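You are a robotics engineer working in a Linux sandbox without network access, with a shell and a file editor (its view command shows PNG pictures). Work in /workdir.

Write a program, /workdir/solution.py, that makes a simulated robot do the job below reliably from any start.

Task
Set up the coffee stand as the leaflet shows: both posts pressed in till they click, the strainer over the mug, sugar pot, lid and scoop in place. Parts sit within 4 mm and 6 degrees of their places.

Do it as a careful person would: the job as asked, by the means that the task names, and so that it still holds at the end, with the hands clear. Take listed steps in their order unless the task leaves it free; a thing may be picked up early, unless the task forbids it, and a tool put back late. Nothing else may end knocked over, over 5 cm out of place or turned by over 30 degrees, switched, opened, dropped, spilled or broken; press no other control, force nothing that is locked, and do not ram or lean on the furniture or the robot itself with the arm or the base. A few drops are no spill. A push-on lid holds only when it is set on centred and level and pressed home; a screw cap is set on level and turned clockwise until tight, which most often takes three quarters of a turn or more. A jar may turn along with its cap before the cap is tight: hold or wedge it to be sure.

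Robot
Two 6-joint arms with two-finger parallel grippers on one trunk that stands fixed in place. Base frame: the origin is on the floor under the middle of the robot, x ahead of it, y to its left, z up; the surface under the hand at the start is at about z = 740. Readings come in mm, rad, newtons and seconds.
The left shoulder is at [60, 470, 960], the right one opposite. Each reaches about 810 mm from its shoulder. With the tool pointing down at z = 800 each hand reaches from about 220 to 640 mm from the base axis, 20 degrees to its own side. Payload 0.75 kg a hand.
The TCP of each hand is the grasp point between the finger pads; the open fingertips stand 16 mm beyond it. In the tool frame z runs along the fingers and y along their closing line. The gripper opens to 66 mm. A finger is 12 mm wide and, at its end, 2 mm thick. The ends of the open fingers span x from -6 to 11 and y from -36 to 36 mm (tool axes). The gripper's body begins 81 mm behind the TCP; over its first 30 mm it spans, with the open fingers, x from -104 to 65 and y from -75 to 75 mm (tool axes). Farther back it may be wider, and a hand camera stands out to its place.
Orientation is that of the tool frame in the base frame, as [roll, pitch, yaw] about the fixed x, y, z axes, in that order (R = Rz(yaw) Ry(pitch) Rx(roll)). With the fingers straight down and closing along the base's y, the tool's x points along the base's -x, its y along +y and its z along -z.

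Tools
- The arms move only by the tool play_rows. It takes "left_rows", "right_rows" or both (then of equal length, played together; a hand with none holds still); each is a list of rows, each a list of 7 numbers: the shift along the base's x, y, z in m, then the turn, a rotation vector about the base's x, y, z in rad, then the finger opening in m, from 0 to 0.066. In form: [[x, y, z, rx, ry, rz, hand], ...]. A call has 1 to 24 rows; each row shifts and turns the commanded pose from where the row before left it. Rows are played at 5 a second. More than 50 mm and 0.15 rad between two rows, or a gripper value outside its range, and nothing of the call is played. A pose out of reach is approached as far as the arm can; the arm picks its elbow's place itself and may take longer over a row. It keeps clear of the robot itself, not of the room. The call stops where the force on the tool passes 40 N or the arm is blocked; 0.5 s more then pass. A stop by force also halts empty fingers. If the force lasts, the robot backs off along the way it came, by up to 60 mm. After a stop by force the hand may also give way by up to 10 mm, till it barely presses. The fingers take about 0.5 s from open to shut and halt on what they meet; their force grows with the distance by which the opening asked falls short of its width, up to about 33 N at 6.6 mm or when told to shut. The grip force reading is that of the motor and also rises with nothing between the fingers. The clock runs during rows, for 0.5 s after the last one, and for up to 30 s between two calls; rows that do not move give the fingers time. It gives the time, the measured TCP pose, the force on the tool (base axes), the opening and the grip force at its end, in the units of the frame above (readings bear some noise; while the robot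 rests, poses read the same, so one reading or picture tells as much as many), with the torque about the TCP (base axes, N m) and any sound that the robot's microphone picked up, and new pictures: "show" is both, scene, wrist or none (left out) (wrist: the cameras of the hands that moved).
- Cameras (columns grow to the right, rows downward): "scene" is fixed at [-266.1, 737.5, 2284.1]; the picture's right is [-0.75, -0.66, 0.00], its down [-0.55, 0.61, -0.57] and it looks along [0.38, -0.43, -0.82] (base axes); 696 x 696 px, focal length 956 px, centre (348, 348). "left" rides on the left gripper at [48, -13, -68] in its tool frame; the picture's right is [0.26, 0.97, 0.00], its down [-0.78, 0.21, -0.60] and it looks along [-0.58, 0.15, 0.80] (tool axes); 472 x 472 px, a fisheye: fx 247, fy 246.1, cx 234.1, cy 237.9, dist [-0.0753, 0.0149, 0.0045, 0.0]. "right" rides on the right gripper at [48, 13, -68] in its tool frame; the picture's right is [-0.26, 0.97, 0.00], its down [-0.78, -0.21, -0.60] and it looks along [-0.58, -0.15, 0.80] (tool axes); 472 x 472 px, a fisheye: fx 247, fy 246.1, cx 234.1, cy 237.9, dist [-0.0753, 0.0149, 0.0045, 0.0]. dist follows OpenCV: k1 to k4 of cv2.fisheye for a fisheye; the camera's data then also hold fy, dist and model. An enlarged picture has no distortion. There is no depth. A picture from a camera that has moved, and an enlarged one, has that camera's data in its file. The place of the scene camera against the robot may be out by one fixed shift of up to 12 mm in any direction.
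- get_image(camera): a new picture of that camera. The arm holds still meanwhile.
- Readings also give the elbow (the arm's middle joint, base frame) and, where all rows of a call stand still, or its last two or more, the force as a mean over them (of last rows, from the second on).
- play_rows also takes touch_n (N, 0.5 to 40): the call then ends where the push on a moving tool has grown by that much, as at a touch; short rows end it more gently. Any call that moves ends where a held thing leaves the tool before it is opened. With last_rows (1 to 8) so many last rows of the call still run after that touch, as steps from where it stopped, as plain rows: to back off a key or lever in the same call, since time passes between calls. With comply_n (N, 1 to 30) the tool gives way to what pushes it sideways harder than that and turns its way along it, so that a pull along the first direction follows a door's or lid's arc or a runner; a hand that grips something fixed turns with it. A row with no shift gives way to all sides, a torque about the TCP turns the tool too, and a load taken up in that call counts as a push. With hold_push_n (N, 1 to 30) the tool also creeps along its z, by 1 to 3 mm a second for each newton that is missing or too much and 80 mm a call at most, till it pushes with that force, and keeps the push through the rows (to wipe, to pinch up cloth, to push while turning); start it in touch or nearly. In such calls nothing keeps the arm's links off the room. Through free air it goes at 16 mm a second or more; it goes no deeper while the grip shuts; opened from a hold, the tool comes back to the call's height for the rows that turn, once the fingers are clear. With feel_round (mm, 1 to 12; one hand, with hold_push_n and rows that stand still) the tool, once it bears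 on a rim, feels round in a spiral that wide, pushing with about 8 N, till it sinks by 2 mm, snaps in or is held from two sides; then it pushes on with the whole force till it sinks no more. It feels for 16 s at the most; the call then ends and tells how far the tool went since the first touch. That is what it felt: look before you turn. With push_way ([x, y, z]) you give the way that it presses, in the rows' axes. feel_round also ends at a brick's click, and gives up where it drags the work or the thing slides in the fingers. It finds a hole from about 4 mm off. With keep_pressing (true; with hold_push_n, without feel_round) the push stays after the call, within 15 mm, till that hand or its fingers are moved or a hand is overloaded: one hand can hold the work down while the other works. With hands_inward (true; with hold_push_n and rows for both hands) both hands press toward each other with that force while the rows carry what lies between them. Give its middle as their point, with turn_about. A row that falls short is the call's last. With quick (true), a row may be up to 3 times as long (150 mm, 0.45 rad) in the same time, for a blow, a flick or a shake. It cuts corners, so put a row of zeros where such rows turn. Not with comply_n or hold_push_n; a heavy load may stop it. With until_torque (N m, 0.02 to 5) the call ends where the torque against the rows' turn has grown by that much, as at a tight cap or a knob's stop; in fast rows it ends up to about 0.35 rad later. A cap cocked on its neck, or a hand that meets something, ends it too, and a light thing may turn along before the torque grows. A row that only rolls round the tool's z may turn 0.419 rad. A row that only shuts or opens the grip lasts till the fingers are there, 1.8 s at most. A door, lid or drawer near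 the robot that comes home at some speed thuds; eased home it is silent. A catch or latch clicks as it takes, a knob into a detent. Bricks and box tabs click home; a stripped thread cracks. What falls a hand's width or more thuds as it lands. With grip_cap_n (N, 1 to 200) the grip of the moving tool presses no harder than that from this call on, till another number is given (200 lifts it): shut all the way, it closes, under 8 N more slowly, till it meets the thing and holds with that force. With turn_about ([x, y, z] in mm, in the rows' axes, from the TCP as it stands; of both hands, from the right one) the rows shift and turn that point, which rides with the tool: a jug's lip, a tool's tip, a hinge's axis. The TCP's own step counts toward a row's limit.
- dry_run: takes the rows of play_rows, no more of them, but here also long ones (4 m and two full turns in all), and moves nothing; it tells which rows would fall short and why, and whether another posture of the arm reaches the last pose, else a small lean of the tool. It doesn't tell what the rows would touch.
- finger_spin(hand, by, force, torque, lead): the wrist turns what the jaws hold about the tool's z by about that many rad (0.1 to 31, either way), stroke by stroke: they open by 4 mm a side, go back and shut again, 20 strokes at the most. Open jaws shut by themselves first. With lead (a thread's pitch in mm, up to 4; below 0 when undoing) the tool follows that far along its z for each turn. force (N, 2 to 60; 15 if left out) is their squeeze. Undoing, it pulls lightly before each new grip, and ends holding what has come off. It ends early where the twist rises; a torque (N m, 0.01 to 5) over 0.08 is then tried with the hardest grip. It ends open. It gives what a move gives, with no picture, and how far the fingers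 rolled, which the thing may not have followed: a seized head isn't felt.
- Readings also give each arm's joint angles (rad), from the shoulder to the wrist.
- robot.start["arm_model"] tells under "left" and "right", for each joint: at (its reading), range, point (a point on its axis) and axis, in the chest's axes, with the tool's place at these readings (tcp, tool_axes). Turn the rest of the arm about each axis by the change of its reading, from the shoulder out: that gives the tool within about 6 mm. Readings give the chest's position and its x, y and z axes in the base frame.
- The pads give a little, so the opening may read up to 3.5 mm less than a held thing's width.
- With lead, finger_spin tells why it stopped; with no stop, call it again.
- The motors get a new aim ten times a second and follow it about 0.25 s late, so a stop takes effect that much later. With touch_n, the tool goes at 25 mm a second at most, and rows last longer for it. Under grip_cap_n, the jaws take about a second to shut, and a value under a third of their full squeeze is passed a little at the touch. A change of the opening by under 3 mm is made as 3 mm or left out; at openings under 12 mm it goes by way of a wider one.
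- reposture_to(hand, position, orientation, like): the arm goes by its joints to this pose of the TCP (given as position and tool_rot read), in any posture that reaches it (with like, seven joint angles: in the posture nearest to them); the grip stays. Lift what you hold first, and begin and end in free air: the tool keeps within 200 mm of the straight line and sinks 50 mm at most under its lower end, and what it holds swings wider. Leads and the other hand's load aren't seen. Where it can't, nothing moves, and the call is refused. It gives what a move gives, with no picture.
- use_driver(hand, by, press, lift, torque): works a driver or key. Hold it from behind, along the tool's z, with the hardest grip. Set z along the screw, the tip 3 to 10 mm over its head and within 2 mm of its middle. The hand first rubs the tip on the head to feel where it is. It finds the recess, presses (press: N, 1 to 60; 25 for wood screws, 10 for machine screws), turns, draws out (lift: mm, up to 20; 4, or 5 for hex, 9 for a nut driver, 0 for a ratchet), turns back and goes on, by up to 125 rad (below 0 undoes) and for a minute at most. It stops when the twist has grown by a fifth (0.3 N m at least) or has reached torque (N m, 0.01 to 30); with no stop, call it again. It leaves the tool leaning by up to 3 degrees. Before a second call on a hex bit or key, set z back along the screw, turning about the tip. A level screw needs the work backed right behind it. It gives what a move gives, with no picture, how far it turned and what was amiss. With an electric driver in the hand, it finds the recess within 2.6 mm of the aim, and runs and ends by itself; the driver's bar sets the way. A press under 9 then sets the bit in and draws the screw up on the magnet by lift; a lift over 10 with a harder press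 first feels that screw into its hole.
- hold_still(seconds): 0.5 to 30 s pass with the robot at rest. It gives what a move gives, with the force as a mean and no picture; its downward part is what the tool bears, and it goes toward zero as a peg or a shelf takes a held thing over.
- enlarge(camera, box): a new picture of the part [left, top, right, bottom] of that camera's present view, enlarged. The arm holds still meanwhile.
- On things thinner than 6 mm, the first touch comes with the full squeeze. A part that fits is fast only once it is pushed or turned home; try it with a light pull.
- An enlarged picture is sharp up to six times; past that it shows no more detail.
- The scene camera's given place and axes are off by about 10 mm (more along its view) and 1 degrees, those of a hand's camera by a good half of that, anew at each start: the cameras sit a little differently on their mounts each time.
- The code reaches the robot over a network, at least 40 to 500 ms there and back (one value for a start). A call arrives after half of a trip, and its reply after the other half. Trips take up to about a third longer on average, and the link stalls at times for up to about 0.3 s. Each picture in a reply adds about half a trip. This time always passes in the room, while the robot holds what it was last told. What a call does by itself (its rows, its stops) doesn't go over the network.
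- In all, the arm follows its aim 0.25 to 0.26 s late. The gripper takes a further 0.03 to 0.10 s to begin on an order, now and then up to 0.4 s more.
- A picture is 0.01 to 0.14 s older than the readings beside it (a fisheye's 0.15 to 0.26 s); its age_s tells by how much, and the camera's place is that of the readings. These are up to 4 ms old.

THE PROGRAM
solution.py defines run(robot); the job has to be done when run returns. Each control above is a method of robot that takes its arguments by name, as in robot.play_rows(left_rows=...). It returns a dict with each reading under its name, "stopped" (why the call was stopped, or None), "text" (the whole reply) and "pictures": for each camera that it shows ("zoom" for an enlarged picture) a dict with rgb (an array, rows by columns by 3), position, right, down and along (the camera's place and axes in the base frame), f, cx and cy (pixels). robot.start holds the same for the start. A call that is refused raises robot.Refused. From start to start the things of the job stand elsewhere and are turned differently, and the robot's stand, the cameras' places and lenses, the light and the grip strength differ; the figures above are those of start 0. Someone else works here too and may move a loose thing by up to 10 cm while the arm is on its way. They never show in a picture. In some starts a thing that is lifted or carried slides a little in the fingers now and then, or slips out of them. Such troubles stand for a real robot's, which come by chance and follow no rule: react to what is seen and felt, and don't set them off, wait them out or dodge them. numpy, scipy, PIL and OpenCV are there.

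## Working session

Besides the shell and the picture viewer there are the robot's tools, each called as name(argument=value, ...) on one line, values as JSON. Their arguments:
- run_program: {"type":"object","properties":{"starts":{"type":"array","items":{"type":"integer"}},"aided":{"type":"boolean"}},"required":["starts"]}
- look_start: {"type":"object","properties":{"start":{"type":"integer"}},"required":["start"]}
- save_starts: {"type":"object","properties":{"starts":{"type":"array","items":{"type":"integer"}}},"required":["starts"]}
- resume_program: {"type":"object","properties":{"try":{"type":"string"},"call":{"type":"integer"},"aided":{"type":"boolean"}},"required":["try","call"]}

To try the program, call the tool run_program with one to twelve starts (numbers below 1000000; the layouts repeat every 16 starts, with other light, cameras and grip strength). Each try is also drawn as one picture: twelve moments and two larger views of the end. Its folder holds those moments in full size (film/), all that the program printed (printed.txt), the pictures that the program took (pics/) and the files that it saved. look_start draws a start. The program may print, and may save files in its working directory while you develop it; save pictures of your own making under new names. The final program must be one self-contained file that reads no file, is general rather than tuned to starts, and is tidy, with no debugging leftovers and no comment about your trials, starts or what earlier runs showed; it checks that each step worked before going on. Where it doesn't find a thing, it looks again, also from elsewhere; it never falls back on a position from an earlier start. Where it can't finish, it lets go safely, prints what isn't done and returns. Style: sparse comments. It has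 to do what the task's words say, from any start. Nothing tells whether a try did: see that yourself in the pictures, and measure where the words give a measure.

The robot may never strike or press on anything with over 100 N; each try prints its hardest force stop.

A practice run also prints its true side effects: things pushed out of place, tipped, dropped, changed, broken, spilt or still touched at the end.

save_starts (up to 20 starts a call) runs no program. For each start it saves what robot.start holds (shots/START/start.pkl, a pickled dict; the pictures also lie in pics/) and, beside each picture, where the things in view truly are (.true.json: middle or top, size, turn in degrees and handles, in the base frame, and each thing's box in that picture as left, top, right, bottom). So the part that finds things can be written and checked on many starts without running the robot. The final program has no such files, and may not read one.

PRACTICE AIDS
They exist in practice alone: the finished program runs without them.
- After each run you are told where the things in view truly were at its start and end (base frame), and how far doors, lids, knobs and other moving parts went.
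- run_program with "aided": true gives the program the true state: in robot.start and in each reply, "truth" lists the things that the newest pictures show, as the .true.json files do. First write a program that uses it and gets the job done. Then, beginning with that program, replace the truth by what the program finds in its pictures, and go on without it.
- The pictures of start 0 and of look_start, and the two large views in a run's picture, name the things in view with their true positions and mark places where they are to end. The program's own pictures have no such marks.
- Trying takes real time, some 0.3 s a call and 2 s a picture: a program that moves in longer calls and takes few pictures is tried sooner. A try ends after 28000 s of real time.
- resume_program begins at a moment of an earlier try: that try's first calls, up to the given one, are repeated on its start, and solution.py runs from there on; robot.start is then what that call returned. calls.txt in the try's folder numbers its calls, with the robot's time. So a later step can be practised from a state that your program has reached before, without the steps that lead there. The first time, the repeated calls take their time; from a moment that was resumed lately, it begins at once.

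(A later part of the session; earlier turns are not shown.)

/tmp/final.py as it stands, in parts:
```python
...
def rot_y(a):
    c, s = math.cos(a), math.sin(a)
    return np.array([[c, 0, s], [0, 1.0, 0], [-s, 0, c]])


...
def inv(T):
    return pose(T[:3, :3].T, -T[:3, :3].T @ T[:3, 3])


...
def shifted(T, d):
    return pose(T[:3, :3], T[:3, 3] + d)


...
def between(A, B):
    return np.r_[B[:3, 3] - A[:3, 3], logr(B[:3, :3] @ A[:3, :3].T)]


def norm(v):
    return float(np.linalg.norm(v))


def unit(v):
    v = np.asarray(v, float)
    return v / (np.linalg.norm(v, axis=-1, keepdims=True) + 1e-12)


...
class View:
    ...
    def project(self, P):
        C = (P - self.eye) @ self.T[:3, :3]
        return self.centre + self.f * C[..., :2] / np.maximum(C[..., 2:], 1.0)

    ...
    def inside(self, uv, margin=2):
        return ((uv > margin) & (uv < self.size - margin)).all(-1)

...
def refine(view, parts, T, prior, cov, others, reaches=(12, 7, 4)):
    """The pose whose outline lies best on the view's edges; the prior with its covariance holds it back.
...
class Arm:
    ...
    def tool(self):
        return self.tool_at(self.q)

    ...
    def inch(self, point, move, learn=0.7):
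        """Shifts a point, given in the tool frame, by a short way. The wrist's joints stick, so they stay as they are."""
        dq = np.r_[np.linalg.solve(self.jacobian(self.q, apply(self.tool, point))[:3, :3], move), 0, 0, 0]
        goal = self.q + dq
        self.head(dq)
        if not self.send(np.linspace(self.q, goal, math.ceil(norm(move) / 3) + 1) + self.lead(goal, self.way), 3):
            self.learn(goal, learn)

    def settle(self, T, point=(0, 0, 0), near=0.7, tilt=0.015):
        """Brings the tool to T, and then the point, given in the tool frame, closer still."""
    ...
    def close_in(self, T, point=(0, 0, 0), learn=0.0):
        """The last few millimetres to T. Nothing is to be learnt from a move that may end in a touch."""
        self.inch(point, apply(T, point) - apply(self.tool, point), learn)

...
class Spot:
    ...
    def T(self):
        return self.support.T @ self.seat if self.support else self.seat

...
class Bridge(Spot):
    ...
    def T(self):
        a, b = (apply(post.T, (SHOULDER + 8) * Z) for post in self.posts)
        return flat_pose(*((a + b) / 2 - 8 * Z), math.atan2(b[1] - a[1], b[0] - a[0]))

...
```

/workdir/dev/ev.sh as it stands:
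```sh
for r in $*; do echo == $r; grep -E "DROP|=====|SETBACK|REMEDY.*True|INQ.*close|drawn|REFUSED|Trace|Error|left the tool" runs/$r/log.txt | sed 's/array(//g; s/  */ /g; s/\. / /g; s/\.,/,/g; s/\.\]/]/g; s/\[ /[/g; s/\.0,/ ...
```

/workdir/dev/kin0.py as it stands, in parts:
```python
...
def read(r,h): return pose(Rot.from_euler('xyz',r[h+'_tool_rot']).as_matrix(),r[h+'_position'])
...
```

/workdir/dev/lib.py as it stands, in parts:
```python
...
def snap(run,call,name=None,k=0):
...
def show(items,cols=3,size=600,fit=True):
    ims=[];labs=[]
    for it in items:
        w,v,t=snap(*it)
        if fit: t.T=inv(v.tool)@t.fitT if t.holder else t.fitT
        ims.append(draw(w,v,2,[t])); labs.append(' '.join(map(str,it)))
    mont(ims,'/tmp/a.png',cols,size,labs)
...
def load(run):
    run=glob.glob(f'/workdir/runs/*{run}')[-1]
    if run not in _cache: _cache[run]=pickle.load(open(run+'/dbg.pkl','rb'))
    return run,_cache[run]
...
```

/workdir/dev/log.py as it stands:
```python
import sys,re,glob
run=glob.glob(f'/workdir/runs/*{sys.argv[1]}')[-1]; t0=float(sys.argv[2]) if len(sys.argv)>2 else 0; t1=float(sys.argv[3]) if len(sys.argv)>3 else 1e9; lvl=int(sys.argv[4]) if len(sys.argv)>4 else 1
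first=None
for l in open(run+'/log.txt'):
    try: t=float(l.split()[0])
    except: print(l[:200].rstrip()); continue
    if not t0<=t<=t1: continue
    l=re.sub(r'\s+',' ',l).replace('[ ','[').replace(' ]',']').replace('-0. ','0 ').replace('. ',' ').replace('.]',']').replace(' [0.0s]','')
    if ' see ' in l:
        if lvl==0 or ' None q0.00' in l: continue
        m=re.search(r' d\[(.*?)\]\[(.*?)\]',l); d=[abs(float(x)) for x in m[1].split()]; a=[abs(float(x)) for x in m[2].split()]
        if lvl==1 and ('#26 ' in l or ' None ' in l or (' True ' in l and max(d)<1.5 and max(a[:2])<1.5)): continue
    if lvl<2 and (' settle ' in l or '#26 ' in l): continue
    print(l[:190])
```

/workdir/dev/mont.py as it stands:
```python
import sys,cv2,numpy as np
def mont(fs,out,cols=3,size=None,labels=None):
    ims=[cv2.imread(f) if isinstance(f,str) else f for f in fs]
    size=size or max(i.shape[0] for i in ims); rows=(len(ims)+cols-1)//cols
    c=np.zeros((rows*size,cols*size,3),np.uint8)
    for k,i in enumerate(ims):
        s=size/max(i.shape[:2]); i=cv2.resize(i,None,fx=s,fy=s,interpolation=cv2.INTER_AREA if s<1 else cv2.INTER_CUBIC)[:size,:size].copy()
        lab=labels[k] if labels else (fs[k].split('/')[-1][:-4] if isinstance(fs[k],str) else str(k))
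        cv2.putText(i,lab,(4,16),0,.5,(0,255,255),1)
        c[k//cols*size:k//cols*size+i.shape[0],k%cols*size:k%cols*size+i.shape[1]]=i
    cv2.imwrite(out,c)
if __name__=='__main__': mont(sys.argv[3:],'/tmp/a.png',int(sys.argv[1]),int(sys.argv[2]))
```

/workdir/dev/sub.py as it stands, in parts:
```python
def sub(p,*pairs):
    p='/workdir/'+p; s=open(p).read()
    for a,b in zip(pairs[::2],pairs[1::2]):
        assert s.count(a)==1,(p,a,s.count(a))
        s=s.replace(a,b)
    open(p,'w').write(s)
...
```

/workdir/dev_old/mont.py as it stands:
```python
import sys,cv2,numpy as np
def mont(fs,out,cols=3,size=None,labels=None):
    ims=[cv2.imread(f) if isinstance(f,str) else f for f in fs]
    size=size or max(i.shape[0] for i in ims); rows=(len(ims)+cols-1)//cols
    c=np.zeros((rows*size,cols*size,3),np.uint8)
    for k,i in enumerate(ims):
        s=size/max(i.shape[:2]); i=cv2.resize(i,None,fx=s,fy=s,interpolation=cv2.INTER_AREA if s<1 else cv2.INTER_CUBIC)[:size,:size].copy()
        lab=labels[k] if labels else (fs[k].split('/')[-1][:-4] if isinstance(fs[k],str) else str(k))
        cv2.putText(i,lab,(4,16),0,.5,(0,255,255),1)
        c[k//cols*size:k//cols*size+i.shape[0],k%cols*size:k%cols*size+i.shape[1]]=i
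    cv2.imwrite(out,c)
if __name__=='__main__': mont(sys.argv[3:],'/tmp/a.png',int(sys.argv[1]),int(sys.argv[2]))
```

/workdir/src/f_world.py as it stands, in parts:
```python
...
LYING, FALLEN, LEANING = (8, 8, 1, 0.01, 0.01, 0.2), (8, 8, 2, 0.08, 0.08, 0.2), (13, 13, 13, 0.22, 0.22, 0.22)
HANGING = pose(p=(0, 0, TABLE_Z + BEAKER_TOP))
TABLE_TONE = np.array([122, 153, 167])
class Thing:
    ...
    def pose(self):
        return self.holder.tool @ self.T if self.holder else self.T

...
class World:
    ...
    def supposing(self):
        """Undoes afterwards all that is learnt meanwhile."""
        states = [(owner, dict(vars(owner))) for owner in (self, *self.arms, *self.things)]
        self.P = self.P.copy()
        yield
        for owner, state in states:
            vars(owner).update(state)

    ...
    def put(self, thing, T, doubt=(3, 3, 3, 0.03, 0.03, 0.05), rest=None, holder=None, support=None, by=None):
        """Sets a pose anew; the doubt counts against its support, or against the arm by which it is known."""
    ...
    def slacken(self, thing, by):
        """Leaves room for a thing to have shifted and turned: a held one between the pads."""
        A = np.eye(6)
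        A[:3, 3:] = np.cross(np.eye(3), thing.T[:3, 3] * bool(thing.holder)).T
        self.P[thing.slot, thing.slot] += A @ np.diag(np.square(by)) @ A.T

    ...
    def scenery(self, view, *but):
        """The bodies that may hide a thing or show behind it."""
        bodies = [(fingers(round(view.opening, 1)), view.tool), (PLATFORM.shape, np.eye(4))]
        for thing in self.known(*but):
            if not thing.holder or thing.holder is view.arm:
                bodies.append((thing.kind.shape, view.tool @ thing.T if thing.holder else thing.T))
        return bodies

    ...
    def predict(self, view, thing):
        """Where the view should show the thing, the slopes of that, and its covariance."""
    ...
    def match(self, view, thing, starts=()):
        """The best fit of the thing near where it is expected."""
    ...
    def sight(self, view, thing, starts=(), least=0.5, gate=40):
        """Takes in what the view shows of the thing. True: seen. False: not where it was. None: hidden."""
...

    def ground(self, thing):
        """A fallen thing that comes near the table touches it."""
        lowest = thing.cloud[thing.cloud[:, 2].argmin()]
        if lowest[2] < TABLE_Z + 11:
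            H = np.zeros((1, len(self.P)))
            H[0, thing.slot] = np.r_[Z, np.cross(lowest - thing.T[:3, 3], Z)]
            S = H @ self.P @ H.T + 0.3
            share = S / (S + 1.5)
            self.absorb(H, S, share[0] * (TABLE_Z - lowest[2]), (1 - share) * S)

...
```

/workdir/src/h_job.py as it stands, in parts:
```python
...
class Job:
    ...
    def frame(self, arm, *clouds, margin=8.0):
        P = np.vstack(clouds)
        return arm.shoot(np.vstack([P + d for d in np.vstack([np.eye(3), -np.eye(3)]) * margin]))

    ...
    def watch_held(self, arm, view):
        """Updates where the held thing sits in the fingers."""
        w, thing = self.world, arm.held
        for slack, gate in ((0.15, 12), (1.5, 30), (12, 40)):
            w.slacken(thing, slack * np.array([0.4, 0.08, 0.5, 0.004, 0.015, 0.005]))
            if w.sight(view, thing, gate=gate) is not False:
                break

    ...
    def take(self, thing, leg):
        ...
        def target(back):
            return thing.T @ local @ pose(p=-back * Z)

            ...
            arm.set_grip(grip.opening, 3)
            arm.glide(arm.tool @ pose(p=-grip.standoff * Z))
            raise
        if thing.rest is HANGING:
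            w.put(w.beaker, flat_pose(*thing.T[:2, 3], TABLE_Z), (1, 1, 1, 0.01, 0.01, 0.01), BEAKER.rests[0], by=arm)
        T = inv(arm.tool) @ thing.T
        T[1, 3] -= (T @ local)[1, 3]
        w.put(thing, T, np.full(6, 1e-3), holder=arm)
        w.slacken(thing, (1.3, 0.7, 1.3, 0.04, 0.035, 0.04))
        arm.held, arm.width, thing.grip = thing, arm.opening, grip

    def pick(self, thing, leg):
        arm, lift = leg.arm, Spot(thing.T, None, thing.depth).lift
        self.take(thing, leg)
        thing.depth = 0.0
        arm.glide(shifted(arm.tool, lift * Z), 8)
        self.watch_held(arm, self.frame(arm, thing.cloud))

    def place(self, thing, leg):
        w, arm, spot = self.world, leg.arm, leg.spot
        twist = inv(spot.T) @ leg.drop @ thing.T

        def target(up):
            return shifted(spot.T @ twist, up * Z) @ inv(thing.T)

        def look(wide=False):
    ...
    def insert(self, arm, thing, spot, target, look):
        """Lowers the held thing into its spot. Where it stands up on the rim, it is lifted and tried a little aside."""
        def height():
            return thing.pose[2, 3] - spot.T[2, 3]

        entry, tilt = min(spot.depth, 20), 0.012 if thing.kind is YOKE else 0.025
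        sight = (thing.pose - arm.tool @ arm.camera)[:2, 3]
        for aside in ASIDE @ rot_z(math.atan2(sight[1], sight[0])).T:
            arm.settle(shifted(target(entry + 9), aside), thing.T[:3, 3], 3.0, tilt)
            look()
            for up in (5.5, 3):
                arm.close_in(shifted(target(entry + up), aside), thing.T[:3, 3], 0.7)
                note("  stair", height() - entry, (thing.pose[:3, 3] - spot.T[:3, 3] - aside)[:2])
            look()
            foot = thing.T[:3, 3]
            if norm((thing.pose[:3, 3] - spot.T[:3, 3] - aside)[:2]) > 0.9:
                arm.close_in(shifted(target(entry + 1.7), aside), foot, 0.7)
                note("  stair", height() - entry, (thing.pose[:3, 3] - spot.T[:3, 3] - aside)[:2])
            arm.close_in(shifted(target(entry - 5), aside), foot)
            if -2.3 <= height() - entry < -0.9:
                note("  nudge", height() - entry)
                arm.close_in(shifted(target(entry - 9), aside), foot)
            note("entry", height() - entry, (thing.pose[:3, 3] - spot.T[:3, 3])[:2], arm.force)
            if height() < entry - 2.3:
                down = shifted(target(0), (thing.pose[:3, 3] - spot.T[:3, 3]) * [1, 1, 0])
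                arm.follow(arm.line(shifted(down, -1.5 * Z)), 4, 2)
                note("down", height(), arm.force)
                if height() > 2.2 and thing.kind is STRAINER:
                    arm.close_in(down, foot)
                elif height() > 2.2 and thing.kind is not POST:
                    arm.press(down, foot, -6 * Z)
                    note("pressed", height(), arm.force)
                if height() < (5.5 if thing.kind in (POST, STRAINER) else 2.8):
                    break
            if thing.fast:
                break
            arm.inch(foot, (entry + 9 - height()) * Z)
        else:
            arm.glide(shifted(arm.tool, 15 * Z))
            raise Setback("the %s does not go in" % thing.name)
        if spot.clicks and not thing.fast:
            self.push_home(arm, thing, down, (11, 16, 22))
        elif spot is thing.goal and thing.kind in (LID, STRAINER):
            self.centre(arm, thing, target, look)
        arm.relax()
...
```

```bash
cd /workdir && export OMP_NUM_THREADS=1 OPENBLAS_NUM_THREADS=1; cat > /tmp/e.py <<'E'
exec(open('dev/sub.py').read())
sub('src/f_world.py',
'''    def ground(self, thing):
''','''    def follow_slip(self, view, thing):
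        """Tries where a held thing may have slid or swung to between the pads, and takes it to be there if that fits clearly better."""
        usual, closing = self.match(view, thing), view.tool[:3, 1]
        if usual.quality > 0.86 or view.inside(view.project(thing.cloud)).mean() < 0.85:
            return

        def merit(fit):
            return fit.quality * min(1.0, fit.cover / max(25.0, 0.85 * usual.cover))

        with self.supposing():
            self.slacken(thing, (5, 1, 6, 0.05, 0.18, 0.06))
            (T, _, S), others = self.predict(view, thing), self.scenery(view, thing)
            starts = [shifted(view.tool @ pose(rot_y(swing)) @ thing.T, rise * unit(Z - closing * closing[2]))
                      for rise in (-14, -9, -4.5, 0, 5) for swing in (0, -0.08, 0.08, -0.17, 0.17)]
            fits = sorted((refine(view, thing.kind.shape, start, T, S, others, (9,)) for start in starts), key=merit)
            best = max((refine(view, thing.kind.shape, fit.T, T, S, others, (7, 4)) for fit in fits[-4:]), key=merit)
        if merit(best) - merit(usual) > 0.1 + 2 * max(0.0, 0.86 - merit(best)):
            note("SLIP", thing.name, between(T, best.T) * [1, 1, 1, 57, 57, 57], f"{usual.quality:.2f} {best.quality:.2f}")
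            self.put(thing, inv(view.tool) @ best.T, np.full(6, 1e-3), holder=thing.holder)
            self.slacken(thing, IN_HAND)

    def ground(self, thing):
''',
"HANGING = pose(", "IN_HAND = (1.3, 0.7, 1.3, 0.04, 0.035, 0.04)\nHANGING = pose(")
sub('src/h_job.py',
"w.slacken(thing, (1.3, 0.7, 1.3, 0.04, 0.035, 0.04))", "w.slacken(thing, IN_HAND)",
"""        w, thing = self.world, arm.held
        for slack, gate in""","""        w, thing = self.world, arm.held
        w.follow_slip(view, thing)
        for slack, gate in""",
"""            arm.settle(shifted(target(entry + 9), aside), thing.T[:3, 3], 3.0, tilt)
            look()
""","""            self.watch_held(arm, self.frame(arm, thing.cloud))
            arm.settle(shifted(target(entry + 9), aside), thing.T[:3, 3], 3.0, tilt)
            look()
            trim = arm.trim.copy()
""",
"""            if norm((thing.pose[:3, 3] - spot.T[:3, 3] - aside)[:2]) > 0.9:
""","""            if norm((thing.pose[:3, 3] - spot.T[:3, 3] - aside)[:2]) > 0.9 or height() > entry + 4.2:
""",
"""            arm.close_in(shifted(target(entry - 5), aside), foot)
""","""            if height() > entry + 4.2:  # it has touched early, so the arm fell short for no fault of its own
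                arm.trim = trim
            else:
                arm.close_in(shifted(target(entry - 5), aside), foot)
""",
"arm.inch(foot, (entry + 9 - height()) * Z)", "arm.inch(foot, max(5.0, entry + 9 - height()) * Z)")
E
python3 /tmp/e.py; sed -i 's/DROP|=====/DROP|SLIP|=====/' dev/ev.sh; cat > /tmp/t.py <<'E'
exec(open('/workdir/dev/lib.py').read())
def note(*a): print(*a)
for r,c,n in [('023_start100',274,'post_b'),('023_start100',276,'post_b'),('023_start100',277,'post_b'),('019_start70',188,'scoop'),('022_start80',299,'strainer'),('019_start70',427,'strainer')]:
    w,v,t=snap(r,c,n); t.holder.q=v.q; print(r,c); w.follow_slip(v,t); print(w.sight(v,t),round(t.quality,2))
E
python3 /tmp/t.py; python3 dev/log.py 023_start99 690 720 2 | cut -c1-170; python3 dev/log.py 023_start100 1275 1302 2 | cut -c1-170
```

```text
023_start100 274
SLIP post_b [-0.55 -1.18 -9.13 -0.39  0.77  0.07] 0.71 0.90
True 0.9
023_start100 276
True 0.82
023_start100 277
True 0.89
019_start70 188
SLIP scoop [-9.09 -8.68  3.09 -8.81  8.81 -1.06] 0.77 0.93
True 0.89
022_start80 299
SLIP strainer [-0.09  1.22  1.51 -2.01  3.37  0.95] 0.51 0.92
True 0.9
019_start70 427
True 0.83
 690.1 #388 settle [0 0.4 1.3][0.1 -0.3 0.2] f[1.1 1.7 2.6] 
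 690.1 #389 see strainer* p389 True q0.80 c39 d[0.1 0 -0.2][0.2 0.1 0.1] err[6.7 6.5 -4.7] true[439.0, 59.0, 914.0] yaw-157/-152 tilt5/0 
 690.1 #389 see base p389 True q1.00 c24 d[-0.2 0 -0.2][0 0 -0.1] err[1.6 2.3 -0.2] true[425.0, 26.0, 752.0] yaw-152/-152 tilt0/0 
 690.1 #389 see yoke p389 False q0.22 c12 d[0 0 -0][0 0 -0] err[1.8 2.4 -0] true[455.0, 42.0, 900.0] yaw-152/32 tilt0/0 
 692.4 #390 stair 6.0 [0.2 0.4] 
 694.2 #391 stair 2.2 [0.3 0] 
 694.2 #392 see strainer* p392 True q0.82 c37 d[0 0 -0.2][0.2 0.1 0] err[6.2 6.1 -5.2] true[439.0, 59.0, 909.0] yaw-157/-152 tilt6/0 
 694.2 #392 see base p392 True q1.00 c22 d[-0.2 -0.1 -0.1][0 0 -0.1] err[1.4 2.2 -0.2] true[425.0, 26.0, 752.0] yaw-152/-152 tilt0/0 
 694.2 #392 see yoke p392 None q0.49 c10 d[0 0 0][0 0 -0] err[1.7 2.2 -0] true[455.0, 42.0, 900.0] yaw-152/32 tilt0/0 
 696.7 #393 nudge -1.9 
 698.8 #394 entry -3.8 [1.1 0.8] [-0.3 -3.8 3] 
 701.2 #395 down 5.1 [3.2 2.7 3.7] 
 703.1 #397 see strainer* p397 True q0.85 c32 d[0 0 -0][0.1 0 0] err[6.5 6.1 -4.5] true[442.0, 60.0, 890.0] yaw-156/-151 tilt7/1 
 703.1 #397 see base p397 True q0.99 c16 d[-0.2 0 0][0 0 -0] err[1.2 2.2 -0.1] true[425.0, 26.0, 752.0] yaw-152/-152 tilt0/0 
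 703.1 #397 see yoke p397 None q0.49 c12 d[0 0 0][0 0 -0] err[1.5 2.2 0.1] true[455.0, 42.0, 900.0] yaw-152/32 tilt0/0 
 703.1 #397 centre [3.3 1.2 4.1] [3 3.1 3.3] 
 709.2 #401 see strainer* p401 True q0.89 c21 d[0 0 -0.2][0.2 -0.1 0] err[5.4 5.1 -3.1] true[441.0, 59.0, 888.0] yaw-153/-150 tilt6/3 
 709.2 #401 see base p401 True q0.99 c18 d[-0.1 0 0.1][0 0 -0.1] err[1.1 2.2 -0] true[425.0, 26.0, 752.0] yaw-152/-152 tilt0/0 
 709.2 #401 see yoke p401 False q0.44 c14 d[0 0 0][0 0 0] err[1.4 3.1 0.2] true[455.0, 41.0, 900.0] yaw-152/32 tilt0/0 
 709.2 #401 centre [1.4 0.2 4] [2 0.4 3.9] 
 710.8 #403 see strainer* p403 True q0.95 c19 d[0 0 -0.2][0.2 -0.1 0.1] err[5 5 -3.1] true[441.0, 59.0, 888.0] yaw-152/-149 tilt6/3 
 710.8 #403 see base p403 True q1.00 c19 d[0 0 0.1][0 0 -0] err[1.2 2.2 0.1] true[425.0, 26.0, 752.0] yaw-152/-152 tilt0/0 
 710.8 #403 see yoke p403 False q0.38 c14 d[0 0 0][0 0 -0] err[1.5 3.1 0.3] true[455.0, 41.0, 900.0] yaw-152/32 tilt0/0 
 710.8 #403 seen [1.1 0.2 3.9 -2.3 -1.6 2.7] 
 713.0 #404 grip 27.9 -> 27.6 f[-0.7 -2.1 -1.5] 
 715.9 #406 see base p406 True q0.93 c48 d[0.2 0.1 -0.3][-0.1 0.1 0.1] err[1.4 2.4 -0.1] true[425.0, 26.0, 752.0] yaw-152/-152 tilt0/0 
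 715.9 #406 see yoke p406 True q0.92 c47 d[0.7 -0.3 -0.3][-0.3 -0.3 -3.9] err[2.4 2.2 -0.1] true[455.0, 42.0, 900.0] yaw-152/28 tilt0/0 
 715.9 #406 see strainer p406 True q0.89 c133 d[-2.4 -1.3 0.9][0.2 0 2.2] err[3.5 2.1 -0.5] true[441.0, 62.0, 883.0] yaw-151/-151 tilt0/0 
 715.9 #406 ===== strainer 
1276.9 #684 see strainer* p684 False q0.45 c124 d[0 0 0][0 0 0] err[-6 15 0.1] true[543.0, 81.0, 886.0] yaw-176/-173 tilt5/1 
1276.9 #684 see strainer* p684 False q0.50 c123 d[0 0 0][0 0 0] err[-6 15 0.1] true[543.0, 81.0, 886.0] yaw-176/-173 tilt5/1 
1276.9 #684 see strainer* p684 True q0.52 c125 d[-0.4 2.3 0.3][-0.7 -0.2 0.3] err[-6.5 17 0] true[543.0, 81.0, 886.0] yaw-176/-172 tilt5/2 
1276.9 #684 see yoke p684 True q0.87 c136 d[0.7 -4.1 1.9][0.1 -0.1 0.4] err[-2.9 6 -0.1] true[542.0, 61.0, 902.0] yaw5/6 tilt0/0 
1276.9 #684 centre [1.1 7.8 2.5] [-3.4 4.5 3.1] 
1285.3 #688 see strainer* p688 False q0.45 c121 d[0 0 0][0 0 0] err[-5.5 17.1 -0.7] true[543.0, 71.0, 889.0] yaw-177/-173 tilt6/2 
1285.3 #688 see strainer* p688 False q0.48 c122 d[0 0 0][0 0 0] err[-5.5 17.1 -0.7] true[543.0, 71.0, 889.0] yaw-177/-173 tilt6/2 
1285.3 #688 see strainer* p688 True q0.52 c122 d[0.2 -3 -0.4][-0.4 -1.2 -0.4] err[-4.7 13.9 -1.3] true[543.0, 71.0, 889.0] yaw-177/-173 tilt6/3 
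1285.3 #688 see yoke p688 False q0.35 c159 d[-0.2 2.1 -0.8][0.3 0 0] err[-4.1 17.1 -2.9] true[543.0, 52.0, 904.0] yaw5/6 tilt0/0 
1285.3 #688 centre [1.8 -6.9 5.8] [-2.2 3.5 4.3] 
1294.4 #693 see strainer* p693 True q0.50 c129 d[0 0.1 -0.1][0.1 0.2 0] err[-4.9 14.3 -1.2] true[542.0, 77.0, 887.0] yaw-176/-173 tilt5/2 
1294.4 #693 see yoke p693 True q0.75 c147 d[0.2 -4.1 1.7][0.2 0.1 -0.6] err[-2.8 7.1 0.5] true[542.0, 58.0, 902.0] yaw5/6 tilt1/0 
1294.4 #693 seen [1 3.6 2.2 -2.4 0.1 2.2] 
1297.1 #694 grip 27.9 -> 28.3 f[-2.3 1.3 -1.6] 
1300.2 #696 see base p696 True q1.00 c13 d[0.5 1.1 -2][-0.2 0.1 0.4] err[-1.9 4.2 -0.6] true[506.0, 63.0, 752.0] yaw-175/-175 tilt0/0 
1300.2 #696 see yoke p696 True q0.94 c148 d[-1.1 4.9 -0.7][-0.8 0 -1.1] err[-3.3 5.8 -0.2] true[542.0, 66.0, 900.0] yaw5/5 tilt0/1 
1300.2 #696 see strainer p696 True q0.81 c281 d[-1.1 -0.6 1.2][-0.2 0.2 -1.4] err[-2.3 3.7 -0.2] true[539.0, 93.0, 883.0] yaw-175/-175 tilt0/0 
1300.2 #696 ===== strainer 
```

```bash
cd /workdir && export OMP_NUM_THREADS=1 OPENBLAS_NUM_THREADS=1; python3 dev/log.py 023_start100 1144 1277 2 | grep -E "PLAN|see strainer|entry|down|SETB|centre" | cut -c1-150 | tail -28;  python3 - <<'E'
exec(open('dev/lib.py').read())
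r='023_start100'
S=load(r)[1]; print([s[0] for s in S['snaps'] if s[1]=='strainer' and s[0]>655])
show([(r,670,'strainer'),(r,675,'strainer'),(r,680,'strainer'),(r,684,'strainer'),('023_start99',389,'strainer'),('023_start99',397,'strainer')] if 0 else [(r,c,'strainer') for c in sorted({s[0] for s in S['snaps'] if s[1]=='strainer' and 655<s[0]<686})[-4:]]+[('023_start99',389,'strainer'),('023_start99',397,'strainer')],3,560)
E
```

```text
1208.2 #650 see strainer p650 True q0.97 c173 d[-0.1 0.3 -0.2][0.2 0.2 0.2] err[-0.1 6.2 0] true[504.0, -153.0, 796.0] yaw-135/-135 tilt0/0 
1208.2 #650 PLAN strainer left cost2.1 w11.9 gc0.0 lean46>46 to yoke[538.7 73.9 906] 
1221.5 #656 see strainer p656 True q0.97 c186 d[2.2 -1 3.1][-0.2 0.1 0.2] err[1 5.6 0.8] true[504.0, -153.0, 796.0] yaw-135/-135 tilt0/0 
1224.9 #658 see strainer p658 True q0.85 c409 d[-0.1 -1 0.5][-0.1 0.1 0] err[0.9 4.9 0.8] true[504.0, -153.0, 796.0] yaw-135/-134 tilt0/0 
1230.3 #661 see strainer p661 True q0.84 c176 d[0.1 -0.1 0.6][-0.2 0.1 0.3] err[0.9 4.7 1.1] true[504.0, -153.0, 796.0] yaw-135/-134 tilt0/1 
1240.9 #666 see strainer* p666 False q0.34 c236 d[0 0 0][0 0 0] err[-0.1 6.9 0.7] true[507.0, -152.0, 868.0] yaw-140/-139 tilt0/1 
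1240.9 #666 see strainer* p666 False q0.35 c237 d[0 0 0][0 0 0] err[-0.1 6.9 0.7] true[507.0, -152.0, 868.0] yaw-140/-139 tilt0/1 
1240.9 #666 see strainer* p666 False q0.32 c240 d[0 0 0][0 0 0] err[-0.1 6.9 0.7] true[507.0, -152.0, 868.0] yaw-140/-139 tilt0/1 
1240.9 #666 PLAN strainer left cost0.6 w11.9 gc0.0 lean46>46 to yoke[538.5 73.8 905.9] 
1247.2 #668 see strainer* p668 True q0.68 c93 d[-0.6 4.7 -2.6][2.9 1.8 0.7] err[-4.5 12.4 -2.2] true[538.0, 91.0, 989.0] yaw-176/-174 tilt1/3 
1247.2 #669 see strainer* p669 False q0.45 c210 d[0 0 0][0 0 0] err[-4.7 12.1 -0.9] true[539.0, 91.0, 990.0] yaw-176/-174 tilt1/3 
1247.2 #669 see strainer* p669 False q0.45 c210 d[0 0 0][0 0 0] err[-4.7 12.1 -0.9] true[539.0, 91.0, 990.0] yaw-176/-174 tilt1/3 
1247.2 #669 see strainer* p669 False q0.46 c213 d[0 0 0][0 0 0] err[-4.7 12.1 -0.9] true[539.0, 91.0, 990.0] yaw-176/-174 tilt1/3 
1254.2 #672 see strainer* p672 False q0.49 c193 d[0 0 0][0 0 0] err[-4.5 11.7 -0.2] true[541.0, 84.0, 951.0] yaw-176/-175 tilt4/0 
1254.2 #672 see strainer* p672 False q0.49 c193 d[0 0 0][0 0 0] err[-4.5 11.7 -0.2] true[541.0, 84.0, 951.0] yaw-176/-175 tilt4/0 
1254.2 #672 see strainer* p672 False q0.49 c193 d[0 0 0][0 0 0] err[-4.5 11.7 -0.2] true[541.0, 84.0, 951.0] yaw-176/-175 tilt4/0 
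1258.6 #674 see strainer* p674 True q0.54 c141 d[0.7 -1.2 -0.4][0 1.1 0.4] err[-4.8 10 -0.4] true[540.0, 84.0, 912.0] yaw-176/-174 tilt3/1 
1263.5 #677 see strainer* p677 True q0.50 c131 d[0.1 -0.1 0][0 -0.1 0] err[-4.5 9.7 -0.9] true[539.0, 86.0, 905.0] yaw-176/-174 tilt3/2 
1266.7 #678 entry -3.1 [1.1 -0.1] [-4.4 1.7 0.8] 
1269.1 #679 down 1.1 [-0.9 1.3 3.8] 
1269.1 #680 see strainer* p680 False q0.40 c122 d[0 0 0][0 0 0] err[-4.8 9 -0.8] true[542.0, 87.0, 884.0] yaw-176/-174 tilt4/0 
1269.1 #680 see strainer* p680 False q0.46 c121 d[0 0 0][0 0 0] err[-4.8 9 -0.8] true[542.0, 87.0, 884.0] yaw-176/-174 tilt4/0 
1269.1 #680 see strainer* p680 True q0.52 c123 d[0.6 5.8 0.9][-0.2 1.7 2.3] err[-5.9 14.6 0.1] true[542.0, 87.0, 884.0] yaw-176/-172 tilt4/2 
1269.1 #680 centre [1.9 6.9 2] [-0.9 1.3 3.8] 
1276.9 #684 see strainer* p684 False q0.45 c124 d[0 0 0][0 0 0] err[-6 15 0.1] true[543.0, 81.0, 886.0] yaw-176/-173 tilt5/1 
1276.9 #684 see strainer* p684 False q0.50 c123 d[0 0 0][0 0 0] err[-6 15 0.1] true[543.0, 81.0, 886.0] yaw-176/-173 tilt5/1 
1276.9 #684 see strainer* p684 True q0.52 c125 d[-0.4 2.3 0.3][-0.7 -0.2 0.3] err[-6.5 17 0] true[543.0, 81.0, 886.0] yaw-176/-172 tilt5/2 
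1276.9 #684 centre [1.1 7.8 2.5] [-3.4 4.5 3.1] 
[656, 658, 661, 666, 666, 666, 668, 669, 669, 669, 672, 672, 672, 674, 677, 680, 680, 680, 684, 684, 684, 688, 688, 688, 693, 696, 698, 702]
```

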